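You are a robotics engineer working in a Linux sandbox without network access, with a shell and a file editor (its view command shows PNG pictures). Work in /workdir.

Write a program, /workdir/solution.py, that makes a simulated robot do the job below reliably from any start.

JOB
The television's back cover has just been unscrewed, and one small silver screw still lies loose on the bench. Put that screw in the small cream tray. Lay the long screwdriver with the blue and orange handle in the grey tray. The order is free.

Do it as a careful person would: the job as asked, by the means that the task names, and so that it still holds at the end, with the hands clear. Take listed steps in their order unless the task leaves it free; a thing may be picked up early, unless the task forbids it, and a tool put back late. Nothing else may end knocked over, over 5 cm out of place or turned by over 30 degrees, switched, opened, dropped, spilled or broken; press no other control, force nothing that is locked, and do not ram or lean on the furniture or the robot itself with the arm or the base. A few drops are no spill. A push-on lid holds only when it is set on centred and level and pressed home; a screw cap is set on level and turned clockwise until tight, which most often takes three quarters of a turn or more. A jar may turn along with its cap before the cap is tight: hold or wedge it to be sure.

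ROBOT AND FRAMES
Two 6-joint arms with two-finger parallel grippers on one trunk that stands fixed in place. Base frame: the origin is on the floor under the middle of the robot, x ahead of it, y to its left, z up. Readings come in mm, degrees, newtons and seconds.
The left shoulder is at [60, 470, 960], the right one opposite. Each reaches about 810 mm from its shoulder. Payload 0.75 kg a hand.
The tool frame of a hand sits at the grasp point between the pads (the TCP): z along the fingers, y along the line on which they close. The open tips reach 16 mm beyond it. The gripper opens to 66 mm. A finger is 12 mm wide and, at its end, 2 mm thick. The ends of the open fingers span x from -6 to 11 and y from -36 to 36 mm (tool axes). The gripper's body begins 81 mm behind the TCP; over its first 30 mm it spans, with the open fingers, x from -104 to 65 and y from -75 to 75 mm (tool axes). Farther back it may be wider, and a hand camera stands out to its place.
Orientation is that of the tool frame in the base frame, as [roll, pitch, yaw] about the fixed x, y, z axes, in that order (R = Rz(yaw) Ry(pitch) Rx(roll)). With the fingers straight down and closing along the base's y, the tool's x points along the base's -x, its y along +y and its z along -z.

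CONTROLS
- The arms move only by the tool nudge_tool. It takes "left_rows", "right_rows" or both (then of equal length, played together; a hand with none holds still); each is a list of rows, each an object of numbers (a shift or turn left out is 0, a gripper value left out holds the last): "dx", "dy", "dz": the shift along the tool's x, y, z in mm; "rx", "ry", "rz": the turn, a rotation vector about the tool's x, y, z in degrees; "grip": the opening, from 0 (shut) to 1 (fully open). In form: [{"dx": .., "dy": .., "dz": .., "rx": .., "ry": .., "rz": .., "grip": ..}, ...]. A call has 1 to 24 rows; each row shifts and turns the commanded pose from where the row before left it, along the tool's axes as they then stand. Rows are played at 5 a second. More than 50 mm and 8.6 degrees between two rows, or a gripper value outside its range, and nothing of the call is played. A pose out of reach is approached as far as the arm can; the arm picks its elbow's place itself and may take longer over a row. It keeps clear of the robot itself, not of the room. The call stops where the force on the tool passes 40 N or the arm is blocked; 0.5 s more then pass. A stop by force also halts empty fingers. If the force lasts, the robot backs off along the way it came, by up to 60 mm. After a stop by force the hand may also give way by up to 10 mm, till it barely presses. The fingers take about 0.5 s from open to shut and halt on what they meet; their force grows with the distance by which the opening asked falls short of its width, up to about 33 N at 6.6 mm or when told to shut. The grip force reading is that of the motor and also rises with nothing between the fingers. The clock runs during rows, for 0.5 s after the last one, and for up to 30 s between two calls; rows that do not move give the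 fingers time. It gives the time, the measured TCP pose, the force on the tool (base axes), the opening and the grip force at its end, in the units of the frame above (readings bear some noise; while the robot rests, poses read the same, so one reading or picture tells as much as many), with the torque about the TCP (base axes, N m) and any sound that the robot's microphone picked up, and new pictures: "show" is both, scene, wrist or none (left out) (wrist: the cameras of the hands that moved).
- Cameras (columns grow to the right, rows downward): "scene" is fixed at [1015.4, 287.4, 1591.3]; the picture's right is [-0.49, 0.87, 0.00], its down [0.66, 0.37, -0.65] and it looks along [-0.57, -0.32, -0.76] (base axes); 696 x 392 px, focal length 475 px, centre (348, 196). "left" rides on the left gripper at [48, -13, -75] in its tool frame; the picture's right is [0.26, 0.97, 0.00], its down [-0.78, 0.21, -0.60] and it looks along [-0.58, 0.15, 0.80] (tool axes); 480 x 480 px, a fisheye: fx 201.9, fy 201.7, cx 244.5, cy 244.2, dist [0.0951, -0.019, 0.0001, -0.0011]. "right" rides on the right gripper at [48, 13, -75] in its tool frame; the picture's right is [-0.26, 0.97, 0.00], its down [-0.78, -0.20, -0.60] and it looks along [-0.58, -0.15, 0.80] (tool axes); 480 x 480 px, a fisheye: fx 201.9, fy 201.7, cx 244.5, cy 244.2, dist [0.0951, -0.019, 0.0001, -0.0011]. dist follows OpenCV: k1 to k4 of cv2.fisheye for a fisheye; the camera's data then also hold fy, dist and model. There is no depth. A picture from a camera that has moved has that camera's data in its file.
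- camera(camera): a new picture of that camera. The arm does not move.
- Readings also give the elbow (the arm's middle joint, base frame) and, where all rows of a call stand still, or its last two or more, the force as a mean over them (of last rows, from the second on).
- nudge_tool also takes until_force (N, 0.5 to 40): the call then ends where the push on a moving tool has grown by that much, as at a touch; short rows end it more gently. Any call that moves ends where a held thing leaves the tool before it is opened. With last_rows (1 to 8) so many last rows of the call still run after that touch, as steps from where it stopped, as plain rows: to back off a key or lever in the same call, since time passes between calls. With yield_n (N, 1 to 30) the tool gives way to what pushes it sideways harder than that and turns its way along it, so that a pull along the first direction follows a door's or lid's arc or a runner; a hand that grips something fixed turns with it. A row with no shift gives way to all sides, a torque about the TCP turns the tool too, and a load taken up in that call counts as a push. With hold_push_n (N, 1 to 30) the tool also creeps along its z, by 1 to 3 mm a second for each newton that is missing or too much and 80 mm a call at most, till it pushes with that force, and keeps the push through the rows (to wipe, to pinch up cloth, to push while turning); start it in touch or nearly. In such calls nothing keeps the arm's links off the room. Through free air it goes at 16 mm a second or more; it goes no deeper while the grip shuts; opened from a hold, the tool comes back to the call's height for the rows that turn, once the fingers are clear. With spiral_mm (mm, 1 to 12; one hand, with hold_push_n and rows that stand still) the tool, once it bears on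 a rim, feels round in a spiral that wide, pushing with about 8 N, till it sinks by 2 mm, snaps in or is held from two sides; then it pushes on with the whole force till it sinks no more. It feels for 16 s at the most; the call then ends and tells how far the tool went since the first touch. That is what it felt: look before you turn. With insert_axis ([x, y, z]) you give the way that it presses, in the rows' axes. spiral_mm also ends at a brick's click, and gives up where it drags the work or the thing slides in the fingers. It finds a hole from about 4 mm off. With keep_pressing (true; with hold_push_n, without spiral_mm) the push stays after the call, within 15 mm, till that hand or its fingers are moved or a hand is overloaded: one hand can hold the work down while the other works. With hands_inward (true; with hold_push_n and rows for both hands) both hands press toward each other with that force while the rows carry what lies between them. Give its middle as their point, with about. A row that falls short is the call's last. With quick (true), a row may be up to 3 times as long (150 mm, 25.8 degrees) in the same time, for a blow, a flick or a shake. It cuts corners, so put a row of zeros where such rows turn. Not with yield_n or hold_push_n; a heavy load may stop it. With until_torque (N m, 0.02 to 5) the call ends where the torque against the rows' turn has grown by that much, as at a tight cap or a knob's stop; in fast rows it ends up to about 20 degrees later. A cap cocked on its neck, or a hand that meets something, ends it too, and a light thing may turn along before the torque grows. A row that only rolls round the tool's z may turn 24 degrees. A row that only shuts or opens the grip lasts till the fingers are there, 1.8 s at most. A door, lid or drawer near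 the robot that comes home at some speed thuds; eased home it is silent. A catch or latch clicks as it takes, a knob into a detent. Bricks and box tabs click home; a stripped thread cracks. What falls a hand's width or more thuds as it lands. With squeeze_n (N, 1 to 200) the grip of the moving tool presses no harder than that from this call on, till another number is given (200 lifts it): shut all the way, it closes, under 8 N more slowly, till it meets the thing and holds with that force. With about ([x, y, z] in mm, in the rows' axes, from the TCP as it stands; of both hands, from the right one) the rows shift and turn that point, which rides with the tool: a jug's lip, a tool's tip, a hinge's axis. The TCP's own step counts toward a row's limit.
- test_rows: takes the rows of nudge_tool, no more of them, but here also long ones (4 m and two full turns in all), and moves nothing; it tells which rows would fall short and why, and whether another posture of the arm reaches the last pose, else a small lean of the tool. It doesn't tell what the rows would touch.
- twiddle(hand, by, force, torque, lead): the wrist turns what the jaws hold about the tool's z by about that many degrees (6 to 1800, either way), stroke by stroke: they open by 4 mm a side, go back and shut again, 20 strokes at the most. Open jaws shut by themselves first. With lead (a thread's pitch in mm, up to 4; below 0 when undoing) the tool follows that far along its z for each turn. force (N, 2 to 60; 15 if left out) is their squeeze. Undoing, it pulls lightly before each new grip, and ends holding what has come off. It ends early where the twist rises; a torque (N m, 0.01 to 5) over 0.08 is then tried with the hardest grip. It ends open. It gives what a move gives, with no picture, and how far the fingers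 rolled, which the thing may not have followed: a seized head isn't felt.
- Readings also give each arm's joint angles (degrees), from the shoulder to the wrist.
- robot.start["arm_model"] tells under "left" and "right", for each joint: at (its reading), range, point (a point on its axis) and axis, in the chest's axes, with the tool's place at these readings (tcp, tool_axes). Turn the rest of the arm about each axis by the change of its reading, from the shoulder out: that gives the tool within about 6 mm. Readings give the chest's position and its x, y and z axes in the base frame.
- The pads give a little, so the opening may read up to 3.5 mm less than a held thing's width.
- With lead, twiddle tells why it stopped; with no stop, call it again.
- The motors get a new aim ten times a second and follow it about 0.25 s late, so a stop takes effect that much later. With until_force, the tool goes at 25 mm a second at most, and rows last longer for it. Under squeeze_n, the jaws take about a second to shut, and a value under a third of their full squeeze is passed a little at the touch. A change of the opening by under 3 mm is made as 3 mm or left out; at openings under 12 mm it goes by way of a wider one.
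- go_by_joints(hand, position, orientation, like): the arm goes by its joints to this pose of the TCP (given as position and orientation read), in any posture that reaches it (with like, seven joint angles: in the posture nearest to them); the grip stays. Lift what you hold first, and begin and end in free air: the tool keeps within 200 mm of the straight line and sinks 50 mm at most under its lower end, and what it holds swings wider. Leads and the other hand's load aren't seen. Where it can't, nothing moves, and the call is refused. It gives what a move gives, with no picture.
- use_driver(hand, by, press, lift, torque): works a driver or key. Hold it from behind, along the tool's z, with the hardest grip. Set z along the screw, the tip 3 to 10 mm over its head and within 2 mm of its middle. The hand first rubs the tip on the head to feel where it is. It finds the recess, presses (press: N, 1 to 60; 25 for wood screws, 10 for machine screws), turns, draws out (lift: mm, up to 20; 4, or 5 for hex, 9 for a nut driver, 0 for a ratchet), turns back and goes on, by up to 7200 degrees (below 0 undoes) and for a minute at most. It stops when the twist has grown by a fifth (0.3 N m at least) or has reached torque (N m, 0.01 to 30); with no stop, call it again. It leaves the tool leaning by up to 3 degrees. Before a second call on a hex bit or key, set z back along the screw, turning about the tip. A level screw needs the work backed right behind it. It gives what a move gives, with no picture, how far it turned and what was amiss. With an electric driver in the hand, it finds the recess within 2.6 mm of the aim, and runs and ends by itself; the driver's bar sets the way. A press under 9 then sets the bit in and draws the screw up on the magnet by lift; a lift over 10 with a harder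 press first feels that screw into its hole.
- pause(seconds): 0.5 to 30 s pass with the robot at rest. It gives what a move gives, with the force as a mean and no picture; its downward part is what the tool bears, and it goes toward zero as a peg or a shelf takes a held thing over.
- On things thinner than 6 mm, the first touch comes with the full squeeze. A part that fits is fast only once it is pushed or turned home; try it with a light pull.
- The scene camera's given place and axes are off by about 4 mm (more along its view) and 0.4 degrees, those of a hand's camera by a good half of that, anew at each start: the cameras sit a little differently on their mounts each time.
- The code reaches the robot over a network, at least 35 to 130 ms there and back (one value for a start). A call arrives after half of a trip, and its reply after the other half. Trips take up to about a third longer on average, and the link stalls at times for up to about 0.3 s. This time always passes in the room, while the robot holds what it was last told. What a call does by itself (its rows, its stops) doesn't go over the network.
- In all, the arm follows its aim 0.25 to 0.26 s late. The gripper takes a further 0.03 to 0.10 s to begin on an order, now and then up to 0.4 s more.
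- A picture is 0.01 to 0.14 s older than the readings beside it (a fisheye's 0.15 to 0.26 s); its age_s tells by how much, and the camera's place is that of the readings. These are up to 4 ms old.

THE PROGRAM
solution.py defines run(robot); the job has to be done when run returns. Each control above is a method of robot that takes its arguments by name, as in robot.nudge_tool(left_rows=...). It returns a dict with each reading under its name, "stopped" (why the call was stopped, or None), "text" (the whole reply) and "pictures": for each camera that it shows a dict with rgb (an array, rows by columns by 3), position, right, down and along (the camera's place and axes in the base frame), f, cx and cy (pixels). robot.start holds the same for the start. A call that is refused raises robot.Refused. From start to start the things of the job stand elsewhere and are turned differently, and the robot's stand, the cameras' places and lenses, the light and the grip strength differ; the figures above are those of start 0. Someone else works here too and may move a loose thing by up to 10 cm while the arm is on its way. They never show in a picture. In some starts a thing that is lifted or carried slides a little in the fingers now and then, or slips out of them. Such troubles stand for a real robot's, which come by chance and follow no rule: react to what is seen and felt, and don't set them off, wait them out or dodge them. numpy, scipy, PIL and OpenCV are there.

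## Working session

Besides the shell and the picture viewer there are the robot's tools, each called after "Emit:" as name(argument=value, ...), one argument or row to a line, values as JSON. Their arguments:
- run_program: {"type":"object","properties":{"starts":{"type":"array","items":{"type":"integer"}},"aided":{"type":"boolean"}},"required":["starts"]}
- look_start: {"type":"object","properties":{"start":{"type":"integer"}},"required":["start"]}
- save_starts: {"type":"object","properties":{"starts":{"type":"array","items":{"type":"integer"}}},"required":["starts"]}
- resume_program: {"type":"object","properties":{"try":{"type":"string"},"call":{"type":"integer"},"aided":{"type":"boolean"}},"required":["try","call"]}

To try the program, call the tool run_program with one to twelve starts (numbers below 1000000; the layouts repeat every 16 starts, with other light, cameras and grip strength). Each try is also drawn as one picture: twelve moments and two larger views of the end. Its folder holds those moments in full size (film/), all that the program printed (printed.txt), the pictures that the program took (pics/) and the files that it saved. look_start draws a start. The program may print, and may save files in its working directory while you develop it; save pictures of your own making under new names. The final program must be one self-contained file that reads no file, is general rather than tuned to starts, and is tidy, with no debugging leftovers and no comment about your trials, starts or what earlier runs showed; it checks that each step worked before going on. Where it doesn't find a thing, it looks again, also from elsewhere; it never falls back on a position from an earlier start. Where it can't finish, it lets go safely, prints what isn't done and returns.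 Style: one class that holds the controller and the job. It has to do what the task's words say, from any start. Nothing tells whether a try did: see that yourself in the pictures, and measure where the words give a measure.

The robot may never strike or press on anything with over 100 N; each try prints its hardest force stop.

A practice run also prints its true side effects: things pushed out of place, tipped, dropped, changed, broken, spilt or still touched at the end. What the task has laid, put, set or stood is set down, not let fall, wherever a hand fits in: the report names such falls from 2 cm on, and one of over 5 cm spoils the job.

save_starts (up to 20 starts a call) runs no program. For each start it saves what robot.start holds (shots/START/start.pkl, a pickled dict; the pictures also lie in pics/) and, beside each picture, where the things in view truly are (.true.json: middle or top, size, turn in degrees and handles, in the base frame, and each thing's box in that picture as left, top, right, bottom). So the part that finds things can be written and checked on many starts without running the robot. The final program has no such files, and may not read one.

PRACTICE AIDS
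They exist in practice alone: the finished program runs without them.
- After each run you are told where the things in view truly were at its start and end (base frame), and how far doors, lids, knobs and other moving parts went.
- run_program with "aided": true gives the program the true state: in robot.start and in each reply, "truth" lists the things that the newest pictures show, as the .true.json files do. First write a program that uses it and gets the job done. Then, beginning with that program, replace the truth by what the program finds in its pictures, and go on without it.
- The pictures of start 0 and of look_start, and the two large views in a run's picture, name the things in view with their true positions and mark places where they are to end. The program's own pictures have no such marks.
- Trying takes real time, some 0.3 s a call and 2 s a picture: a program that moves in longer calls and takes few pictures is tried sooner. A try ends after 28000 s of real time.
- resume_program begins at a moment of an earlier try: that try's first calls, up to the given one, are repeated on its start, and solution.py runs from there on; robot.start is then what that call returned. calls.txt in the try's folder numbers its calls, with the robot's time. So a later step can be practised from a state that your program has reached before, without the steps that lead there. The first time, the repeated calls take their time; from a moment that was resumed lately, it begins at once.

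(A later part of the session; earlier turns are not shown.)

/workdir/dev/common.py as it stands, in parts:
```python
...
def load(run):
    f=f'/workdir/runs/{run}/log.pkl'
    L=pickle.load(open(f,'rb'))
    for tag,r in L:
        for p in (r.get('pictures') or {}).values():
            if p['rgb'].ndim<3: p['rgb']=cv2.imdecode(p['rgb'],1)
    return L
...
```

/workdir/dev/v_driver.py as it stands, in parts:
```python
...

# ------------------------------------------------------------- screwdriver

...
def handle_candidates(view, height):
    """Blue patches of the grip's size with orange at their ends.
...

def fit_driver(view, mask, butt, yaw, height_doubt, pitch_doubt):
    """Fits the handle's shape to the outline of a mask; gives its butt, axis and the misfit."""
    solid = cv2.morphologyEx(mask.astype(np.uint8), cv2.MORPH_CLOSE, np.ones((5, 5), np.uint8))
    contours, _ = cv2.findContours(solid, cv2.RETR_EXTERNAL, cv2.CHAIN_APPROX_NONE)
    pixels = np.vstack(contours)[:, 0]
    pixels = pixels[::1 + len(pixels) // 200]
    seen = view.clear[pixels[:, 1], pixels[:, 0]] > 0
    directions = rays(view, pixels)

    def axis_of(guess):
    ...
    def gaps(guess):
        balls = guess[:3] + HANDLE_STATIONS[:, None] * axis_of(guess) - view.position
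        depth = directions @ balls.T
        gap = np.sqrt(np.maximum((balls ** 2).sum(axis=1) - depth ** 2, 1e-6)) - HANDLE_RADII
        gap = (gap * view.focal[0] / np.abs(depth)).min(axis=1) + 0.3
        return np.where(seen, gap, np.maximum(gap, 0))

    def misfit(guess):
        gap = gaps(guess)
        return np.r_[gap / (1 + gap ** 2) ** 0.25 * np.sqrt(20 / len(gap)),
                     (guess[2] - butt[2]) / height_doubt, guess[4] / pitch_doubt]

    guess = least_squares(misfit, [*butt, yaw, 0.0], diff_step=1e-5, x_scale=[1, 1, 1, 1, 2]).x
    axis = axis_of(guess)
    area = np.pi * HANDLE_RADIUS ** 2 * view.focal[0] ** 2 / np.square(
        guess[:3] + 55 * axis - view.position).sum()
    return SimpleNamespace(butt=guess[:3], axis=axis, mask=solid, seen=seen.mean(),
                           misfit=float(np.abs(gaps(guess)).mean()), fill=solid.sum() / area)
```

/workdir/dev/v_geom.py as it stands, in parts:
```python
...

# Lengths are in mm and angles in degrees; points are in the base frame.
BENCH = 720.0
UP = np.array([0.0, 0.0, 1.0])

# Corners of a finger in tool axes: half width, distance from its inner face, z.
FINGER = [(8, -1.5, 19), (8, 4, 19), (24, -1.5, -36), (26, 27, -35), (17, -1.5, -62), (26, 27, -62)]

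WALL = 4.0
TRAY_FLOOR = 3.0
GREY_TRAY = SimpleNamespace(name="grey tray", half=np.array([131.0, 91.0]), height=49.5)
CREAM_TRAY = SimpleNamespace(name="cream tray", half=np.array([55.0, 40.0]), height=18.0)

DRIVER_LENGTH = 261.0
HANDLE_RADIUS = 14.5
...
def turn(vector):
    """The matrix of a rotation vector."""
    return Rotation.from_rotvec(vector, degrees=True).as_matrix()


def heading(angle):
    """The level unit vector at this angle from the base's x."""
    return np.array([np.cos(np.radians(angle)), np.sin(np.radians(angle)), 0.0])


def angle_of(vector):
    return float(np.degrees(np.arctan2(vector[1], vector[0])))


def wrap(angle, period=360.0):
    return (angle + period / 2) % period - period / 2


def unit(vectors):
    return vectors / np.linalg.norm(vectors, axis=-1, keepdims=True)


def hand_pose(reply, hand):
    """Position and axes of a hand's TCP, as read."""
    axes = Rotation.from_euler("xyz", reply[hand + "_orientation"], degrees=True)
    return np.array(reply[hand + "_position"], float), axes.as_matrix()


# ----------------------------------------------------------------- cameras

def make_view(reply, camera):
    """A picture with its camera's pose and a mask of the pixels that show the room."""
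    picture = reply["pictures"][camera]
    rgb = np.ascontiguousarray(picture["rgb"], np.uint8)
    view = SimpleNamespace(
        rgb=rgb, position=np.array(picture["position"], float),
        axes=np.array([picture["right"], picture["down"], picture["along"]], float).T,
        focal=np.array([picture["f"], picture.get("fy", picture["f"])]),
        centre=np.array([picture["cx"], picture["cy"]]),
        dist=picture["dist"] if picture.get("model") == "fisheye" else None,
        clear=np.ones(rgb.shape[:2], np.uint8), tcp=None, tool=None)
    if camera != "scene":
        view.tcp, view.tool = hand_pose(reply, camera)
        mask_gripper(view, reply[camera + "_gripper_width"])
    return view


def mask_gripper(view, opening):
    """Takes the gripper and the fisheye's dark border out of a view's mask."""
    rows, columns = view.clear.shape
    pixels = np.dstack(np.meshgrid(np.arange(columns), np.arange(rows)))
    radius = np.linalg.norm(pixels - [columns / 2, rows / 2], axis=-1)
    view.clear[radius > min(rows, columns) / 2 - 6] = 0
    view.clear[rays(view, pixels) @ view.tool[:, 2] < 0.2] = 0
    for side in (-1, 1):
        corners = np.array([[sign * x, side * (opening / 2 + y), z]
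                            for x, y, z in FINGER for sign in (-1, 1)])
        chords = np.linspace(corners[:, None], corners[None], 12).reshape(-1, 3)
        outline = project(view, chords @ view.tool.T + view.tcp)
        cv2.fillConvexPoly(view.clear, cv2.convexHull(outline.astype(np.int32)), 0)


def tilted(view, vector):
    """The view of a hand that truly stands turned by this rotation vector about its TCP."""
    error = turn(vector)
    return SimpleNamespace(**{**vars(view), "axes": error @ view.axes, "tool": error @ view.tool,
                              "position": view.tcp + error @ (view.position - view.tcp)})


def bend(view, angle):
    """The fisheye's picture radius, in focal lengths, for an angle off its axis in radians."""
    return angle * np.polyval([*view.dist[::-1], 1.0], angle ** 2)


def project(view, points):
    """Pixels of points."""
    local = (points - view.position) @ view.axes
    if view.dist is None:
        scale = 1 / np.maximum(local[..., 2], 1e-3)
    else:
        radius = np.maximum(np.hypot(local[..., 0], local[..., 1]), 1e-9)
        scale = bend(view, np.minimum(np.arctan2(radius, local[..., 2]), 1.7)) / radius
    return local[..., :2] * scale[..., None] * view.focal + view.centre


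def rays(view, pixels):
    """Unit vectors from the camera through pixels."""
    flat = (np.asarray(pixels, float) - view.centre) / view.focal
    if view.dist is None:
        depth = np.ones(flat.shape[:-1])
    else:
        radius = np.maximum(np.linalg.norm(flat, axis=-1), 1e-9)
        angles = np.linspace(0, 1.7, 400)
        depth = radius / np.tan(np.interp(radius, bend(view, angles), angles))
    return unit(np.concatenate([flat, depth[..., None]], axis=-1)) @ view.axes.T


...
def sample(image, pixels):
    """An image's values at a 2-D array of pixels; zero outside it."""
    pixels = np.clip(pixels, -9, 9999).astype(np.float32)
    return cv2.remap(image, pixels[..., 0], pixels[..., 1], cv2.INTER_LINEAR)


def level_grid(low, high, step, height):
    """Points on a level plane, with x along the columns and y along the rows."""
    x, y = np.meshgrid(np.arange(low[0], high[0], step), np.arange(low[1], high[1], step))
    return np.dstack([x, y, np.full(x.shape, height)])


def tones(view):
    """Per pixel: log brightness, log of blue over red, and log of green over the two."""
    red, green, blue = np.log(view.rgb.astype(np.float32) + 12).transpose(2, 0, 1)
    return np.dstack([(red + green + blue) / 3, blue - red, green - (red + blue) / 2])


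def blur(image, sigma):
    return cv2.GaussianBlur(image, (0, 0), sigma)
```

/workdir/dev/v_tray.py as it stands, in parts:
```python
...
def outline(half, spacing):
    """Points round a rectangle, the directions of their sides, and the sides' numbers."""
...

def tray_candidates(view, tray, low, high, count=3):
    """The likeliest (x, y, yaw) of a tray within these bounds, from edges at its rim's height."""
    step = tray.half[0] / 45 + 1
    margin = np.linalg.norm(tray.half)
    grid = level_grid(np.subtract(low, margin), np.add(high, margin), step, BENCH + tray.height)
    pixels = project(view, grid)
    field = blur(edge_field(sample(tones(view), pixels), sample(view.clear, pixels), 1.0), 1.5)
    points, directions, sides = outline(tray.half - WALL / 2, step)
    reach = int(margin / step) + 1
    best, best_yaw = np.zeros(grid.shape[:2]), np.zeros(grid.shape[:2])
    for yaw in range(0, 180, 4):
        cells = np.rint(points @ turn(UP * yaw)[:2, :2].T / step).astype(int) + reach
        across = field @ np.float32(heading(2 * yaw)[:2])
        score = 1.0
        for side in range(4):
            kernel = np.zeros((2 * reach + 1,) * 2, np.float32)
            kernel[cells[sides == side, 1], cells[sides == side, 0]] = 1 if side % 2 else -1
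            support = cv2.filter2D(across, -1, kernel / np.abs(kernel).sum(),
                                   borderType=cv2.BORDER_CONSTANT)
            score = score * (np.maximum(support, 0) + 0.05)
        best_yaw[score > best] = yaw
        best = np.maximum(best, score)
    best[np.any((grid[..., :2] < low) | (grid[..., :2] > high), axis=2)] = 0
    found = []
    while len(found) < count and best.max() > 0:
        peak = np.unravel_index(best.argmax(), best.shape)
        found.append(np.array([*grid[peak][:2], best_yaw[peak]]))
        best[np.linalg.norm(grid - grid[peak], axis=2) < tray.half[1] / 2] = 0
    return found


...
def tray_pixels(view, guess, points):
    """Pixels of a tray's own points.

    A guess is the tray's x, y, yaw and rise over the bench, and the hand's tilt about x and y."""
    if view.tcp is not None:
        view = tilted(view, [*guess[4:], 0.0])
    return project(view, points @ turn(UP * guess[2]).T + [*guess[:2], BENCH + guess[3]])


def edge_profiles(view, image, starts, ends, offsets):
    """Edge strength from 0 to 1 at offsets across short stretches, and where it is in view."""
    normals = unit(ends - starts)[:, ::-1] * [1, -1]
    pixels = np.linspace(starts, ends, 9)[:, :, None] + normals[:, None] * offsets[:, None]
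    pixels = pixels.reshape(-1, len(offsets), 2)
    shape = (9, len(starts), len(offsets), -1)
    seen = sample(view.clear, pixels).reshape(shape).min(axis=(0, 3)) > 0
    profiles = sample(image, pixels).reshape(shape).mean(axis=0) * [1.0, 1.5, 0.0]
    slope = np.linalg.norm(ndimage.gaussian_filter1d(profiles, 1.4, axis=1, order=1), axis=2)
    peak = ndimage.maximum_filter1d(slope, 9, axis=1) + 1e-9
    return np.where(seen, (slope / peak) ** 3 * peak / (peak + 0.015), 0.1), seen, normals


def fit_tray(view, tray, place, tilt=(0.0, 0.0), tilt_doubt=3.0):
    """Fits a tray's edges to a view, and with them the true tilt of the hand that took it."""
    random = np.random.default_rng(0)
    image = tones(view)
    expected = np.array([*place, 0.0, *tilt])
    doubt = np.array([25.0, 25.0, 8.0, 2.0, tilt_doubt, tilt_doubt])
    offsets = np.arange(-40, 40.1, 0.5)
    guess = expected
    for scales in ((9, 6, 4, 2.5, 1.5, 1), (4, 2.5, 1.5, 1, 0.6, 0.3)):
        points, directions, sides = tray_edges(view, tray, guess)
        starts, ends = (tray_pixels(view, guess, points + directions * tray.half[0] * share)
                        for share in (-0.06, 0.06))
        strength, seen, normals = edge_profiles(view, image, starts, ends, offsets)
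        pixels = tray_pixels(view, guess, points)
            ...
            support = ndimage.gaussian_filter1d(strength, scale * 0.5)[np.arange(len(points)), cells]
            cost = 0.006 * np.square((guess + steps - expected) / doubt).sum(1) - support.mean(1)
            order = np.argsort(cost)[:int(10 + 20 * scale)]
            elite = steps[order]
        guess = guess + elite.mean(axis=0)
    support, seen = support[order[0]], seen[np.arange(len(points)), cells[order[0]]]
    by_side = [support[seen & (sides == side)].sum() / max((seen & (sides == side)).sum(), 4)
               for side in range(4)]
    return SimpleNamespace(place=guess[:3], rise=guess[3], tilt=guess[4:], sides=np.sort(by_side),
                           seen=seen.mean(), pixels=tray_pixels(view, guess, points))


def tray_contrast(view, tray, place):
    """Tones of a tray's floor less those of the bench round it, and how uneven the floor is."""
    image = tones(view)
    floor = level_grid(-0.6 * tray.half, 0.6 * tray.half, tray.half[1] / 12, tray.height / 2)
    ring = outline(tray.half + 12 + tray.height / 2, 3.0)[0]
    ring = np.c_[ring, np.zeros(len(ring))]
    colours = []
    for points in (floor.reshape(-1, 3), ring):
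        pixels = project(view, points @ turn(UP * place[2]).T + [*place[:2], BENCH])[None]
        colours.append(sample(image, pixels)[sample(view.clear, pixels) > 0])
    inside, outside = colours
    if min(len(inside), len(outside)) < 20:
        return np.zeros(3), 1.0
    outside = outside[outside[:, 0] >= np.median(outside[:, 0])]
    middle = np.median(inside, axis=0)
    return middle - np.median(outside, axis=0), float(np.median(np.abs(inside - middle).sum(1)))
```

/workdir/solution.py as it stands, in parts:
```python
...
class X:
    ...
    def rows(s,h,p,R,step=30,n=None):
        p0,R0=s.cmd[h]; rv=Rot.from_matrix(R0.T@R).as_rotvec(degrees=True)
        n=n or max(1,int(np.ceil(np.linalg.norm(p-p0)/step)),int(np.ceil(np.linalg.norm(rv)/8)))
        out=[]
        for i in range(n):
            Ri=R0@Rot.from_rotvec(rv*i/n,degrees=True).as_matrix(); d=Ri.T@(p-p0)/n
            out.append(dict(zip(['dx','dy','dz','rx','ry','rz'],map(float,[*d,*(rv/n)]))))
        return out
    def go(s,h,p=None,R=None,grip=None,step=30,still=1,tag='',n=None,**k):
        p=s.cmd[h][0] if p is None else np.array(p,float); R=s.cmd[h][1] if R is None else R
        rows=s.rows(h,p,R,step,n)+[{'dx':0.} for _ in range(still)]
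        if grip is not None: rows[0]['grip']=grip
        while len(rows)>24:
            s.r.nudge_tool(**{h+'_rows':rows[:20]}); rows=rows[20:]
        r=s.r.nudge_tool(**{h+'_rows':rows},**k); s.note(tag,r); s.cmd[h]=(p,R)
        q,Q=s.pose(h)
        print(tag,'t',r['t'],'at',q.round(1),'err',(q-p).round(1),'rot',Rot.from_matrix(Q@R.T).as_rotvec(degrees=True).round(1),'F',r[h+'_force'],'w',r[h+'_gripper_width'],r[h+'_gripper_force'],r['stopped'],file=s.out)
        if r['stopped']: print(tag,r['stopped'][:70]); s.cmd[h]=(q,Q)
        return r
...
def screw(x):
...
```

```bash
cd /workdir/dev; python - <<'E'
s=open('v_geom.py').read()
s='''"""Puts the loose screw in the cream tray and lays the long screwdriver in the grey tray.

Everything is found with the hand cameras and looked at again from close by before it is touched.
Lengths are in mm and angles in degrees; points are in the base frame.
"""
'''+s.replace('# Lengths are in mm and angles in degrees; points are in the base frame.\n','')
s=s.replace('UP = np.array([0.0, 0.0, 1.0])\n','''UP = np.array([0.0, 0.0, 1.0])
FINGERS_DOWN = np.diag([-1.0, 1.0, -1.0])
TIP_REACH = 16.0
FULL_OPENING = 66.0
''')
s=s.replace('''GREY_TRAY = SimpleNamespace(name="grey tray", half=np.array([131.0, 91.0]), height=49.5)
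CREAM_TRAY = SimpleNamespace(name="cream tray", half=np.array([55.0, 40.0]), height=18.0)
''','''# Half the outer size, the height, and the range of log brightness against the bench.
GREY_TRAY = SimpleNamespace(name="grey tray", half=np.array([131.0, 91.0]), height=49.5,
                            brightness=(-0.5, 0.08))
CREAM_TRAY = SimpleNamespace(name="cream tray", half=np.array([55.0, 40.0]), height=18.0,
                             brightness=(0.06, 1.2))
''')
s=s.replace('''def hand_pose(reply, hand):''','''def hand_frame(reply, hand):''').replace('hand_pose(reply, camera)','hand_frame(reply, camera)')
s=s.replace('''

# ----------------------------------------------------------------- cameras''','''

def make_pose(position, yaw, lean=(0.0, 0.0)):
    """A pose: the TCP's position, the hand's yaw, and its lean about the base's x and y.

    With no lean the fingers point down, and the hand's camera looks ahead along the yaw."""
    return np.array([*position, yaw, *lean[:2]], float)


def axes_of(pose):
    return turn([*pose[4:], 0.0]) @ turn(UP * pose[3]) @ FINGERS_DOWN


def pose_of(position, axes):
    lean = swing(-UP, axes[:, 2])
    return make_pose(position, angle_of(-axes[:, 0] @ turn(lean)), lean)


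def row_between(start, end):
    """The row that takes a hand from one pose to another."""
    axes = axes_of(start)
    rotation = Rotation.from_matrix(axes.T @ axes_of(end)).as_rotvec(degrees=True)
    values = [*(end[:3] - start[:3]) @ axes, *rotation]
    return dict(zip(("dx", "dy", "dz", "rx", "ry", "rz"), map(float, values)))


# ----------------------------------------------------------------- cameras''')
s=s.replace('''def hand_frame(''','''def swing(start, end):
    """The shortest rotation vector that takes one unit vector to another."""
    axis = np.cross(start, end)
    size = np.linalg.norm(axis) + 1e-12
    return axis / size * np.degrees(np.arctan2(size, start @ end))


def hand_frame(''')
a=s.index('def make_view'); b=s.index('def mask_gripper')
s=s[:a]+'''def make_view(reply, hand):
    """A hand's picture with its camera's pose and a mask of the pixels that show the room."""
    picture = reply["pictures"][hand]
    rgb = np.ascontiguousarray(picture["rgb"], np.uint8)
    tcp, tool = hand_frame(reply, hand)
    view = SimpleNamespace(
        rgb=rgb, tones=tones(rgb), clear=np.ones(rgb.shape[:2], np.uint8),
        tcp=tcp, tool=tool, position=np.array(picture["position"], float),
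        axes=np.array([picture["right"], picture["down"], picture["along"]], float).T,
        focal=np.array([picture["f"], picture["fy"]]), dist=picture["dist"],
        centre=np.array([picture["cx"], picture["cy"]]))
    mask_gripper(view, reply[hand + "_gripper_width"])
    return view


'''+s[b:]
s=s.replace('''    if view.dist is None:
        scale = 1 / np.maximum(local[..., 2], 1e-3)
    else:
        radius = np.maximum(np.hypot(local[..., 0], local[..., 1]), 1e-9)
        scale = bend(view, np.minimum(np.arctan2(radius, local[..., 2]), 1.7)) / radius
''','''    radius = np.maximum(np.hypot(local[..., 0], local[..., 1]), 1e-9)
    scale = bend(view, np.minimum(np.arctan2(radius, local[..., 2]), 1.7)) / radius
''').replace('''    if view.dist is None:
        depth = np.ones(flat.shape[:-1])
    else:
        radius = np.maximum(np.linalg.norm(flat, axis=-1), 1e-9)
        angles = np.linspace(0, 1.7, 400)
        depth = radius / np.tan(np.interp(radius, bend(view, angles), angles))
''','''    radius = np.maximum(np.linalg.norm(flat, axis=-1), 1e-9)
    angles = np.linspace(0, 1.7, 400)
    depth = radius / np.tan(np.interp(radius, bend(view, angles), angles))
''').replace('def tones(view):','def tones(rgb):').replace('np.log(view.rgb.astype','np.log(rgb.astype')
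open('v_geom.py','w').write(s)

s=open('v_tray.py').read()
s=s.replace('tones(view)','view.tones').replace('''    if view.tcp is not None:
        view = tilted(view, [*guess[4:], 0.0])
''','''    view = tilted(view, [*guess[4:], 0.0])
''')
s=s.replace('''def tray_candidates(view, tray, low, high, count=3):
    """The likeliest (x, y, yaw) of a tray within these bounds, from edges at its rim's height."""
    step = tray.half[0] / 45 + 1
    margin = np.linalg.norm(tray.half)
    grid = level_grid(np.subtract(low, margin), np.add(high, margin), step, BENCH + tray.height)
''','''def tray_candidates(view, tray, count=3):
    """The likeliest places (x, y, yaw) of a tray, from edges at its rim's height."""
    step = tray.half[0] / 45 + 1
    margin = np.linalg.norm(tray.half)
    grid = level_grid(view.tcp, 280 + margin, step, BENCH + tray.height)
''').replace('''    best[np.any((grid[..., :2] < low) | (grid[..., :2] > high), axis=2)] = 0
''','')
s=s.replace('def fit_tray(view, tray, place, tilt=(0.0, 0.0), tilt_doubt=3.0):','def fit_tray(view, tray, place):').replace('''    image = view.tones
    expected = np.array([*place, 0.0, *tilt])
''','''    expected = np.array([*place, 0.0, 0.0, 0.0])
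''').replace('doubt = np.array([25.0, 25.0, 8.0, 2.0, tilt_doubt, tilt_doubt])','doubt = np.array([25.0, 25.0, 8.0, 2.0, *[tray.half[0] / 45] * 2])')
s=s.replace('edge_profiles(view, image, ','edge_profiles(view, ').replace('profiles = sample(image, pixels)','profiles = sample(view.tones, pixels)')
s=s.replace('''    return SimpleNamespace(place=guess[:3], rise=guess[3], tilt=guess[4:], sides=np.sort(by_side),
                           seen=seen.mean(), pixels=tray_pixels(view, guess, points))''','''    return SimpleNamespace(place=guess[:3], tilt=guess[4:], sides=np.sort(by_side))''')
a=s.index('def tray_contrast')
s=s[:a]+'''def has_colour(view, tray, place):
    """Whether the floor at a place looks like this tray's, against the bench round it."""
    floor = level_grid([0, 0], 0.6, 0.1, 0.5).reshape(-1, 3) * [*tray.half, tray.height]
    ring = outline(tray.half + 12 + tray.height / 2, 3.0)[0]
    colours = []
    for points in (floor, np.c_[ring, np.zeros(len(ring))]):
        pixels = project(view, points @ turn(UP * place[2]).T + [*place[:2], BENCH])[None]
        colours.append(sample(view.tones, pixels)[sample(view.clear, pixels) > 0])
    inside, outside = colours
    if min(len(inside), len(outside)) < 12:
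        return False
    outside = outside[outside[:, 0] >= np.median(outside[:, 0])]
    brightness, blueness, greenness = np.median(inside, axis=0) - np.median(outside, axis=0)
    return (tray.brightness[0] < brightness < tray.brightness[1]
            and 0.0 < blueness < 0.3 and abs(greenness + 0.03) < 0.08)


def see_tray(view, tray, expected=None):
    """The fit of a tray in a view, or None. Where it was expected, its edges alone will do."""
    def has_edges(fit):
        return fit.sides[1] > 0.45 and fit.sides[1:].mean() > 0.53

    if expected is not None:
        fit = fit_tray(view, tray, expected)
        if has_edges(fit) and fit.sides[0] > 0.35:
            return fit
    fits = [fit_tray(view, tray, place) for place in tray_candidates(view, tray)]
    fits = [fit for fit in fits if has_edges(fit) and has_colour(view, tray, fit.place)]
    return max(fits, key=lambda fit: fit.sides.sum(), default=None)


def room_in(tray, place, points):
    """The least distance of points from a tray's inner walls; below zero outside them."""
    local = (np.asarray(points)[..., :2] - place[:2]) @ turn(UP * place[2])[:2, :2]
    return float((tray.half - WALL - np.abs(local)).min())
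'''
open('v_tray.py','w').write(s)

s=open('v_geom.py').read()
a=s.index('def level_grid'); b=s.index('def tones')
s=s[:a]+'''def level_grid(middle, reach, step, height):
    """A level square of points, with x along the columns and y along the rows."""
    offsets = np.arange(-reach, reach, step)
    x, y = np.meshgrid(middle[0] + offsets, middle[1] + offsets)
    return np.dstack([x, y, np.full(x.shape, height)])


'''+s[b:]
open('v_geom.py','w').write(s)

s=open('v_driver.py').read()
s=s.replace('''def fit_driver(view, mask, butt, yaw, height_doubt, pitch_doubt):
    """Fits the handle's shape to the outline of a mask; gives its butt, axis and the misfit."""''','''def fit_driver(view, mask, butt, yaw, freedom):
    """Fits the handle's shape to the outline of a mask.

    The greater the freedom, the farther it may leave the given height and the level."""''').replace('(guess[2] - butt[2]) / height_doubt, guess[4] / pitch_doubt]','(guess[2] - butt[2]) / freedom, guess[4] / freedom]')
s=s.replace('''    return SimpleNamespace(butt=guess[:3], axis=axis, mask=solid, seen=seen.mean(),
                           misfit=float(np.abs(gaps(guess)).mean()), fill=solid.sum() / area)''','''    return SimpleNamespace(butt=guess[:3], axis=axis, pitch=guess[4], mask=solid,
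                           misfit=float(np.abs(gaps(guess)).mean()), fill=solid.sum() / area)


def see_driver(view, height, freedom):
    """The screwdriver in a view, with its handle at about this height, or None."""
    fits = [fit_driver(view, mask, butt, yaw, freedom)
            for butt, yaw, mask in handle_candidates(view, height)]
    fits = [fit for fit in fits if fit.misfit < 3.5 and 2.5 < fit.fill < 7.5]
    return min(fits, key=lambda fit: fit.misfit + abs(fit.fill - 5), default=None)


def laying_pose(place, butt, axis, yaw_now):
    """The hand's pose that lays the held screwdriver in the grey tray with the most room.

    The butt and the axis are given in tool axes. The screwdriver is longer than the tray, so it
    goes along a diagonal, and the fingers need room at the height of the rim."""
    level = FINGERS_DOWN @ turn(swing(axis, np.array([-1.0, 0.0, 0.0])))
    butt = level @ butt
    ends = [butt + [along, side * radius, 0.0] for side in (-1, 1)
            for along, radius in ((0, 11.0), (12, HANDLE_RADIUS), (DRIVER_LENGTH, 4.0))]
    knuckles = [level @ [x, y, -25.0] for x in (-22, 22) for y in (-40, 40)]
    options = []
    for yaw in yaw_now + np.arange(-90.0, 90.0):
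        points = (np.array(ends + knuckles) @ turn(UP * (yaw - place[2])).T)[:, :2]
        room = (GREY_TRAY.half - WALL - np.ptp(points, axis=0) / 2).min()
        options.append((room - 0.03 * abs(yaw - yaw_now), yaw, (points.min(0) + points.max(0)) / 2))
    _, yaw, middle = max(options, key=lambda option: option[0])
    spot = place[:2] - turn(UP * place[2])[:2, :2] @ middle
    return pose_of([*spot, BENCH + TRAY_FLOOR + HANDLE_RADIUS - butt[2]], turn(UP * yaw) @ level)''')
open('v_driver.py','w').write(s)
E
cat > v_screw.py <<'E'
from v_driver import *
#CUT


# ------------------------------------------------------------------- screw

def measure_mark(marks, change, image, clear, step):
    """Shape and contrast of the mark in the middle of a window, or None if it is partly hidden."""
    middle = len(marks) // 2
    core = np.s_[middle - 5:middle + 6, middle - 5:middle + 6]
    peak = marks[core].max()
    labels, _ = ndimage.label(ndimage.binary_closing(marks > 0.4 * peak))
    blob = (labels == labels[core].flat[marks[core].argmax()]) & (labels > 0)
    gap = ndimage.distance_transform_edt(~blob) * step
    ring = (gap > 3.5) & (gap < 7)
    if blob.sum() < 10 or not ring.any() or not clear[gap < 1].all() or clear[ring].mean() < 0.6:
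        return None
    ring &= clear
    offsets = (np.dstack(np.indices(marks.shape)[::-1]) - middle) * step
    axes = np.linalg.eigh(np.cov(offsets[blob].T))[1]
    across, along = (offsets[blob] @ axes).T
    length = np.ptp(along) + step
    plane = np.c_[offsets[ring], np.ones(ring.sum())]
    ground = image[ring]
    uneven = ground[:, 0] - plane @ np.linalg.lstsq(plane, ground[:, 0], rcond=None)[0]
    return SimpleNamespace(
        offset=axes @ [across.mean(), (along.min() + along.max()) / 2], yaw=angle_of(axes[:, 1]),
        length=length, width=blob.sum() * step ** 2 / length, peak=peak, busy=uneven.std() / peak,
        colour=np.abs(change[blob][:, 1:].mean(axis=0)).sum(), ground=ground.mean(axis=0))


def see_screws(view, middle, reach, tray_place):
    """Marks within reach of a point that may be the screw, the likeliest first.

    The screw is a short, dark, colourless dash on plain ground. A mark's doubt tells how far it
    is from that, in units of the usual spread."""
    step, half = 0.7, 30
    grid = level_grid(middle, reach + half * step + 2, step, BENCH + 3)
    pixels = project(view, grid)
    clear = sample(view.clear, pixels) > 0
    image = blur(sample(view.tones, pixels), 0.8)
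    coded = image * 80 + np.float32([-195, 128, 128])
    change = (coded - cv2.medianBlur(coded.clip(0, 255).astype(np.uint8), 27)) / 80
    marks = blur(np.maximum(-change[..., 0], 0.8 * change[..., 0]), 1.2) * clear
    crest = blur(marks, 3.0)
    crest[np.linalg.norm(grid[..., :2] - middle[:2], axis=2) > reach] = 0
    bench = np.median(view.tones[view.clear > 0], axis=0)
    found = []
    for row, column in np.argwhere((crest == ndimage.maximum_filter(crest, 21)) & (crest > 0.06)):
        window = np.s_[row - half:row + half + 1, column - half:column + half + 1]
        mark = measure_mark(marks[window], change[window], image[window], clear[window], step)
        if mark is None:
            continue
        mark.position = grid[row, column] + [*mark.offset, 0.0]
        mark.in_tray = room_in(CREAM_TRAY, tray_place, mark.position) > 0
        brightness, blueness, _ = mark.ground - bench
        mark.doubt = np.linalg.norm([
            (mark.length - 17) / 2.5, (mark.width - 4.6) / 1.2, np.log(mark.peak / 0.48) / 0.3,
            mark.busy / 0.07, mark.colour / 0.05, min(0.0, brightness + 0.35) / 0.15,
            (blueness - 0.06) / 0.06 if mark.in_tray else blueness / 0.04])
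        found.append(mark)
    return sorted(found, key=lambda mark: mark.doubt)
E
cat > v_ctrl.py <<'E'
from v_screw import *
#CUT


# --------------------------------------------------------------- the robot

# Poses from which each hand looks over its side of the bench, well above what lies there.
SURVEYS = {
    "left": [make_pose([340, 420, 950], 0), make_pose([470, 500, 920], 0),
             make_pose([330, 560, 900], 0), make_pose([570, 570, 920], 0),
             make_pose([260, 330, 920], 0)],
    "right": [make_pose([400, -340, 980], 90), make_pose([280, -100, 980], 90),
              make_pose([330, -260, 950], 60), make_pose([480, -460, 980], 90)],
}
ATTEMPTS = 8
ON_BENCH = BENCH + TIP_REACH
GRIP_STATION = 48.0


class Setback(Exception):
    """A step did not work out, and the job has to take stock."""


class BenchWorker:
    """Moves the hands and does the two parts of the job."""

    def __init__(self, robot):
        self.robot = robot
        self.reply = robot.start
        self.hand = "left"
        self.tilts = {"left": np.zeros(2), "right": np.zeros(2)}
        self.held_width = None
        self.picked_at = None
        self.tray = None
        self.place = None

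    # Readings

    def pose(self):
        """The working hand's pose, corrected by the tilt that its pictures have shown."""
        pose = pose_of(*hand_frame(self.reply, self.hand))
        pose[3] = self.reachable_yaw(pose)
        pose[4:] += self.tilts[self.hand]
        return pose

    def reachable_yaw(self, pose):
        """A pose's yaw, counted so that no turn leads through the stop of the wrist."""
        outward = angle_of(pose[:3] - self.robot.start["arm_model"][self.hand]["point"][0])
        return outward + wrap(pose[3] - outward)

    def width(self):
        return self.reply[self.hand + "_gripper_width"]

    def push(self):
        return self.reply[self.hand + "_force"][2]

    # Moves

    def play(self, rows, show="none"):
        """Plays rows, and raises a Setback if they are stopped or the held thing is lost."""
        for first in range(0, len(rows), 24):
            self.reply = self.robot.nudge_tool(show=show,
                                               **{self.hand + "_rows": rows[first:first + 24]})
            stopped = self.reply["stopped"]
            if self.held_width and self.width() < min(0.5 * self.held_width, self.held_width - 1):
                self.held_width = None
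                raise Setback("the held thing slipped out")
            if stopped:
                raise Setback(stopped)

    def step(self, goal, pace, rest=1):
        """Commands the change from the measured pose to a goal, at so many mm a row."""
        start = self.pose()
        change = make_pose(goal[:3], self.reachable_yaw(goal), goal[4:]) - start
        start[4:] -= self.tilts[self.hand]
        turning = abs(change[3]) + np.linalg.norm(change[4:])
        count = int(max(np.linalg.norm(change[:3]) / pace, turning / min(pace / 3, 7.5))) + 1
        poses = np.linspace(start, start + change, count + 1)
        self.play([row_between(*pair) for pair in zip(poses, poses[1:])] + [{"dz": 0.0}] * rest)

    def move(self, goal, pace=30.0, within=12.0):
        """Goes to a pose; friction leaves the hand short of it, so what is left is made up."""
        for _ in range(3):
            self.step(goal, pace)
            miss = np.linalg.norm(goal[:3] - self.pose()[:3])
            if miss < within:
                return
        if miss > within + 10:
            raise Setback("a pose is out of reach")

    def rise(self, height):
        """Goes straight up to at least this height."""
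        goal = self.pose()
        if goal[2] < height:
            goal[2] = height
            self.move(goal, pace=12.0, within=8.0)

    def travel(self, goal):
        """Goes to a pose in free air by way of the greater of the two heights."""
        self.rise(min(goal[2], BENCH + 170) - 10)
        height = self.pose()[2]
        if height > goal[2] + 30:
            self.move(make_pose([*goal[:2], min(height, goal[2] + 70)], goal[3], goal[4:]),
                      within=30.0)
        self.move(goal, pace=15.0 if self.held_width else 30.0)

    def lower(self, goal, deeper=0.0):
        """Sinks to a pose, and so much deeper in short steps, till the hand bears on something.

        Gives how far above the pose it ends. The hand has to be on its way down already, since
        friction holds it back like a touch where it turns round."""
        free = self.push()
        for _ in range(60):
            here = self.pose()
            left = here[2] - goal[2]
            if left < 0.7 - deeper:
                break
            stride = min(np.clip(left - 3, 2.0, 6.0), left + deeper)
            spot = goal[:2] if left > 3.5 else here[:2]
            self.step(make_pose([*spot, here[2] - stride], goal[3], goal[4:]), 4.0, rest=0)
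            held_back = stride - (here[2] - self.pose()[2]) > min(0.7 * stride, 3.5)
            if self.push() - free > (2.5 if held_back else 9.0):
                break
            free = min(self.push(), free + 1.0)
        if self.push() - free > 9.0:
            self.play([{"dz": -1.0}])
        return self.pose()[2] - goal[2]

    def open(self, width):
        self.held_width = None
        self.play([{"grip": float(min(width / FULL_OPENING, 1.0))}, {"dz": 0.0}])

    def grasp(self, narrowest, widest):
        """Shuts the fingers and checks that what they hold has the width that it should have."""
        try:
            self.play([{"grip": 0.0}, {"dz": 0.0}, {"dz": 0.0}])
        except Setback:
            self.play([{"grip": 0.0}, {"dz": 0.0}, {"dz": 0.0}])
        width = self.width()
        if not narrowest < width < widest or self.reply[self.hand + "_gripper_force"] < 5:
            self.open(width + 12)
            raise Setback(f"the fingers shut to {width:.1f} mm")
        self.held_width, self.picked_at = width, self.pose()

    def look(self):
        """A view from the working hand once it is at rest."""
        self.play([{"dz": 0.0}], show="wrist")
        return tilted(make_view(self.reply, self.hand), [*self.tilts[self.hand], 0.0])

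    def look_at(self, spot, height, yaw, beyond=0.0):
        """A view from above a spot; from beyond it, more of it lies clear of the fingers."""
        self.travel(make_pose(np.r_[spot[:2], height] + beyond * heading(yaw), yaw))
        return self.look()

    def survey(self, pose):
        self.travel(pose)
        return self.look()

    # Trays

    def note_tray(self, view):
        """Takes the tray's place from a view; the large tray also tells the hand's true tilt."""
        fit = see_tray(view, self.tray, self.place)
        if fit is None:
            return None
        self.place = fit.place
        if self.tray is GREY_TRAY:
            self.tilts[self.hand] = np.clip(self.tilts[self.hand] + fit.tilt, -7, 7)
        return tilted(view, [*fit.tilt, 0.0])

    def look_at_tray(self):
        yaw = SURVEYS[self.hand][0][3]
        return self.look_at(self.place, BENCH + 100 + 1.6 * self.tray.height, yaw, beyond=35.0)

    def find_tray(self, hands):
        """Looks for the tray till a hand sees it from right above; that hand does the work."""
        if self.place is not None and self.note_tray(self.look_at_tray()):
            return
        for self.hand in hands:
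            for pose in SURVEYS[self.hand]:
                if self.note_tray(self.survey(pose)) and self.note_tray(self.look_at_tray()):
                    return
            self.travel(SURVEYS[self.hand][0])
        raise Setback(f"the {self.tray.name} was not found")

    # The screw

    def screw_yaw(self, mark):
        """The hand's yaw that puts the fingers on both sides of the screw."""
        now = self.pose()[3]
        yaw = now + wrap(mark.yaw - now, 180)
        return yaw if abs(yaw) < 110 else wrap(yaw, 180)

    def find_screw(self, spots):
        """Looks at these spots, then all over; ends with the hand above the screw."""
        for limit in (2.8, 3.6):
            views = [lambda spot=spot: self.look_at(spot, BENCH + 130, 0.0, 20.0) for spot in spots]
            views += [lambda pose=pose: self.survey(pose) for pose in SURVEYS[self.hand]]
            for take in views:
                view = take()
                marks = see_screws(view, view.tcp, 260, self.place)
                for mark in [mark for mark in marks if mark.doubt < limit + 0.9][:2]:
                    if mark.in_tray and self.picked_at is None:
                        continue
                    view = self.look_at(mark.position, BENCH + 85, self.screw_yaw(mark))
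                    close = see_screws(view, mark.position, 120, self.place)
                    if close and close[0].doubt < limit:
                        return close[0]
        raise Setback("the screw was not found")

    def pick_screw(self, mark):
        self.open(28.0)
        for _ in range(4):
            goal = make_pose([*mark.position[:2], ON_BENCH + 36], self.screw_yaw(mark))
            self.move(goal, pace=12.0, within=5.0)
            marks = see_screws(self.look(), mark.position, 25, self.place)
            if not marks or marks[0].doubt > 4.0:
                raise Setback("the screw is no longer in its place")
            mark = marks[0]
            if (np.linalg.norm(mark.position[:2] - self.pose()[:2]) < 9
                    and abs(self.screw_yaw(mark) - goal[3]) < 20):
                break
        goal = make_pose([*mark.position[:2], ON_BENCH + 24], self.screw_yaw(mark))
        self.move(goal, pace=6.0, within=4.0)
        goal[2] = ON_BENCH
        if self.lower(goal, deeper=6.0) > 4.0:
            raise Setback("the fingers met something above the screw")
        self.grasp(0.8, 20.0)

    def place_screw(self):
        carry = ON_BENCH + CREAM_TRAY.height + 28
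        self.rise(carry)
        while self.note_tray(self.look_at(self.place, carry, 0.0, beyond=42.0)) is None:
            self.find_tray([self.hand])
            break
        goal = make_pose([*self.place[:2], carry - 16], 0.0)
        self.travel(goal + np.r_[0, 0, 16, 0, 0, 0])
        self.move(goal, pace=6.0, within=4.0)
        goal[2] = self.picked_at[2] + TRAY_FLOOR + 2
        if self.lower(goal) > 6.0:
            raise Setback("the fingers met something above the tray's floor")
        self.open(self.held_width + 12)

    def put_screw(self):
        """One go at the screw, from wherever things stand; gives whether it is in its tray."""
        if not self.held_width:
            spots = [] if self.picked_at is None else [self.pose(), self.picked_at]
            self.find_tray(["left", "right"])
            mark = self.find_screw(spots)
            if mark.in_tray:
                return True
            self.pick_screw(mark)
        self.place_screw()
        view = self.note_tray(self.look_at(self.place, BENCH + 100, 0.0, beyond=25.0))
        return bool(view) and any(mark.in_tray and mark.doubt < 3.0
                                  for mark in see_screws(view, self.place, 60, self.place))

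    # The screwdriver

    def lies_in_tray(self, driver):
        ends = driver.butt + np.outer([0.0, DRIVER_LENGTH], driver.axis)
        return room_in(GREY_TRAY, self.place, ends) > -1.0 and abs(driver.pitch) < 4.0

    def see_loose_driver(self, view):
        """The screwdriver on the bench, or at the tray, where it may be propped on the rim."""
        driver = see_driver(view, BENCH + HANDLE_RADIUS, freedom=1.0)
        if driver:
            points = driver.butt + np.outer(np.linspace(0, DRIVER_LENGTH, 9), driver.axis)
            if max(room_in(GREY_TRAY, self.place, point) for point in points) > -10:
                return see_driver(view, BENCH + TRAY_FLOOR + HANDLE_RADIUS, freedom=5.0)
        return driver

    def find_driver(self, spots):
        """Looks at these spots, then all over; ends with the hand above the screwdriver."""
        views = [lambda spot=spot: self.look_at(spot, BENCH + 180, spot[3]) for spot in spots]
        views += [lambda pose=pose: self.survey(pose) for pose in SURVEYS[self.hand]]
        for take in [self.look] + views:
            driver = self.see_loose_driver(take())
            if driver:
                spot = driver.butt + GRIP_STATION * driver.axis
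                spot += 15 * self.free_side(driver)
                driver = self.see_loose_driver(self.look_at(spot, BENCH + 170, angle_of(driver.axis)))
            if driver:
                return driver
        raise Setback("the screwdriver was not found")

    def free_side(self, driver):
        """The side of the handle that has room: the tray's middle in it, else the robot's side."""
        spot = driver.butt + GRIP_STATION * driver.axis
        towards = self.place[:2] if room_in(GREY_TRAY, self.place, spot) > 0 else np.zeros(2)
        side = unit(np.cross(UP, driver.axis))
        return side if side[:2] @ (towards - spot[:2]) > 0 else -side

    def grasp_pose(self, driver):
        """The pose with the handle between the pads, leaning to its free side."""
        fingers = -unit(UP + np.tan(np.radians(11)) * self.free_side(driver))
        fingers = unit(fingers - (fingers @ driver.axis) * driver.axis)
        axes = np.c_[-driver.axis, np.cross(driver.axis, fingers), fingers]
        return pose_of(driver.butt + GRIP_STATION * driver.axis - 7.0 * fingers, axes)

    def pick_driver(self, driver):
        self.open(48.0)
        for _ in range(4):
            above = self.grasp_pose(driver) + np.r_[0, 0, 52, 0, 0, 0]
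            self.move(above + np.r_[0, 0, 25, 0, 0, 0], pace=20.0)
            self.move(above, pace=10.0, within=5.0)
            driver = self.see_loose_driver(self.look())
            if driver is None:
                raise Setback("the screwdriver is no longer in its place")
            goal = self.grasp_pose(driver)
            if np.linalg.norm(goal[:2] - above[:2]) < 12 and abs(wrap(goal[3] - above[3])) < 6:
                break
        goal[2] = max(goal[2], ON_BENCH + 5)
        self.move(goal + np.r_[0, 0, 38, 0, 0, 0], pace=6.0, within=4.0)
        if self.lower(goal) > 5.0:
            raise Setback("the fingers met something above the handle")
        self.grasp(20.0, 35.0)

    def plan_laying(self, over_tray):
        """The pose that lays the screwdriver down, from how it sits in the hand just now."""
        view = self.look()
        driver = see_driver(view, view.tcp[2] - 7.0, freedom=4.0)
        if driver is None:
            raise Setback("the screwdriver is not seen in the hand")
        butt, axis = (driver.butt - view.tcp) @ view.tool, driver.axis @ view.tool
        view.clear[cv2.dilate(driver.mask, np.ones((9, 9), np.uint8)) > 0] = 0
        if over_tray and self.note_tray(view) is None:
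            self.find_tray([self.hand])
        return laying_pose(self.place, butt, axis, self.pose()[3])

    def place_driver(self):
        carry = ON_BENCH + GREY_TRAY.height + 28
        self.rise(carry)
        goal = self.plan_laying(over_tray=False)
        for _ in range(5):
            self.travel(make_pose([*goal[:2], carry], goal[3], goal[4:]))
            goal = self.plan_laying(over_tray=True)
            miss = goal - self.pose()
            if np.linalg.norm(miss[:2]) < 12 and np.abs(wrap(miss[3:])).max() < 5:
                break
        self.move(make_pose([*goal[:2], carry - 16], goal[3], goal[4:]), pace=6.0, within=4.0)
        if self.lower(goal, deeper=8.0) > 10.0:
            raise Setback("the hand met something above the tray's floor")
        self.open(self.held_width + 12)

    def lay_driver(self):
        """One go at the screwdriver, from wherever things stand; gives whether it is in its tray."""
        if not self.held_width:
            spots = [] if self.picked_at is None else [self.pose(), self.picked_at]
            self.find_tray(["right", "left"])
            driver = self.find_driver(spots)
            if self.note_tray(make_view(self.reply, self.hand)) and self.lies_in_tray(driver):
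                return True
            self.pick_driver(driver)
        self.place_driver()
        here = self.pose()
        view = self.note_tray(self.look_at(here, BENCH + 160, here[3]))
        driver = view and self.see_loose_driver(view)
        return bool(driver) and self.lies_in_tray(driver)

    # The job

    def attempt(self, action):
        """Runs an action, and gives None after a setback."""
        try:
            return action()
        except (Setback, self.robot.Refused) as problem:
            print(f"Setback: {problem}")
            return None

    def put_back(self):
        """Sets the held thing down where it was picked up."""
        self.travel(self.picked_at + np.r_[0, 0, 80, 0, 0, 0])
        self.move(self.picked_at + np.r_[0, 0, 60, 0, 0, 0], pace=6.0, within=4.0)
        self.lower(self.picked_at, deeper=3.0)
        self.open(self.held_width + 12)

    def withdraw(self):
        self.rise(BENCH + 180)
        self.open(FULL_OPENING)

    def do_part(self, action, tray):
        """Has goes at one part of the job till it is seen to be done, and clears the hand away."""
        self.tray, self.place, self.picked_at = tray, None, None
        done = False
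        for _ in range(ATTEMPTS):
            done = self.attempt(action)
            if done:
                break
            self.attempt(lambda: self.rise(ON_BENCH + tray.height + 30))
            if not self.held_width:
                self.attempt(lambda: self.open(FULL_OPENING))
        if self.held_width:
            self.attempt(self.put_back)
        self.attempt(self.withdraw)
        return bool(done)

    def work(self):
        for action, tray, thing in ((self.put_screw, CREAM_TRAY, "screw"),
                                    (self.lay_driver, GREY_TRAY, "screwdriver")):
            if self.do_part(action, tray):
                print(f"Done: the {thing} is in the {tray.name}.")
            else:
                print(f"Not done: the {thing} is not seen in the {tray.name}.")


def run(robot):
    BenchWorker(robot).work()
E
cat > harness.py <<'E'


# ---- dev harness
import pickle, sys, traceback
_run = run
def run(robot):
    log = [("start", dict(robot.start, pictures={}))]
    out = open("trace.txt", "w")
    class Spy:
        start = robot.start
        Refused = robot.Refused
        def nudge_tool(self, **k):
            r = robot.nudge_tool(**k)
            h = "left" if "left_rows" in k else "right"
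            tag = ">".join(f.name for f in traceback.extract_stack()[:-2] if f.filename == traceback.extract_stack()[-1].filename and f.name not in ("run", "work", "do_part", "attempt", "<lambda>", "step"))
            q = dict(r); q["pictures"] = {c: dict(p, rgb=cv2.imencode(".png", p["rgb"])[1]) for c, p in (r.get("pictures") or {}).items()}
            log.append((tag, q))
            print(len(log) - 1, r["t"], tag, pose_of(*hand_frame(r, h)).round(1).tolist(), "F", r[h + "_force"], "w", r[h + "_gripper_width"], r[h + "_gripper_force"], r["stopped"] or "", file=out)
            return r
    def spy(name, show):
        f = globals()[name]
        def g(*a, **k):
            v = f(*a, **k); print("   ", name, show(v), file=out); return v
        globals()[name] = g
    R = lambda x, n=1: np.round(x, n).tolist()
    spy("see_tray", lambda f: f and (R(f.place), R(f.tilt), R(f.sides, 2)))
    spy("see_driver", lambda d: d and (R(d.butt + 130.5 * d.axis), R([angle_of(d.axis), d.pitch, d.misfit, d.fill])))
    spy("see_screws", lambda ms: [(R(m.position[:2]), R([m.yaw, m.doubt]), m.in_tray) for m in ms[:2]])
    spy("laying_pose", R)
    try: _run(Spy())
    finally:
        pickle.dump(log, open("log.pkl", "wb")); out.close()
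E
cat > build.sh <<'E'
#!/bin/bash
cd /workdir/dev
{ cat v_geom.py; for f in v_tray v_driver v_screw v_ctrl; do sed '1,/^#CUT/d' $f.py; done; [ "$1" = final ] || cat harness.py $2; } > ../solution.py
python -c "import ast;ast.parse(open('/workdir/solution.py').read())"; python -m pyflakes ../solution.py 2>/dev/null; awk 'length>100{print FILENAME": "FNR" long"}' ../solution.py | head -${LONG:-0}
E
chmod +x build.sh; ./build.sh; cat > t18.py <<'E'
from common import load
from v_ctrl import *
np.set_printoptions(precision=1,suppress=True,linewidth=200)
L=dict(load('005_start3'))
f=see_tray(make_view(L['Lsurvey1'],'left'),CREAM_TRAY); print(f)
for t in ['Lsurvey1','screw785','creamafter']:
    v=make_view(L[t],'left'); print([(m.position,m.yaw,m.doubt,m.in_tray) for m in see_screws(v,v.tcp,260,f.place)[:2]])
f=see_tray(make_view(L['tray900'],'right'),GREY_TRAY); print(f)
v=tilted(make_view(L['greyover'],'right'),[*f.tilt,0]); d=see_driver(v,v.tcp[2]-7,4); print(d.butt,d.axis,d.misfit,d.fill)
print(laying_pose(f.place,(d.butt-v.tcp)@v.tool,d.axis@v.tool,114), pose_of(v.tcp,v.tool))
w=BenchWorker(SimpleNamespace(start=L['start'])); w.hand='right'; w.place=f.place; print(w.pose())
d=w.see_loose_driver(make_view(L['drv880'],'right')); g=w.grasp_pose(d); print(g,pose_of(*hand_frame(L['drv741'],'right')),np.linalg.det(axes_of(g)))
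E
python t18.py
```

```text
namespace(place=array([287.7, 435. ,  13.6]), tilt=array([ 0.3, -0.5]), sides=array([0.5, 0.6, 0.7, 0.8]))
[(array([448.6, 461.6, 723. ]), 126.21803872170344, np.float64(1.7902191309785196), False), (array([344. , 305.4, 723. ]), 75.27197907370791, np.float64(5.150346549897726), False)]
[(array([452.7, 461.8, 723. ]), 124.9387828729628, np.float64(1.2178457630718313), False), (array([399.8, 235.2, 723. ]), 89.61015467225083, np.float64(5.955672488239435), False)]
[(array([294.3, 438.5, 723. ]), -166.67134827103916, np.float64(1.7139380246248759), True), (array([221. , 377.4, 723. ]), 90.8150264628543, np.float64(4.285917246075123), False)]
namespace(place=array([ 471.8, -331.9,   90. ]), tilt=array([0.4, 1. ]), sides=array([0.6, 0.6, 0.7, 0.7]))
[ 521.  -433.6  805.6] [-0.5  0.9  0.1] 1.4262031892052247 4.164576192934577
[ 505.1 -412.5  740.7  120.1   -0.9   -0.5] [ 503.3 -403.2  810.7  118.8    4.9   -4.6]
[286.9 -38.8 955.9   0.   -0.7   0.3]
[448.6 -63.1 742.5 114.4   5.2  -9.7] [447.7 -76.4 740.4 114.    3.4  -7.2] 0.9999999999999996
```

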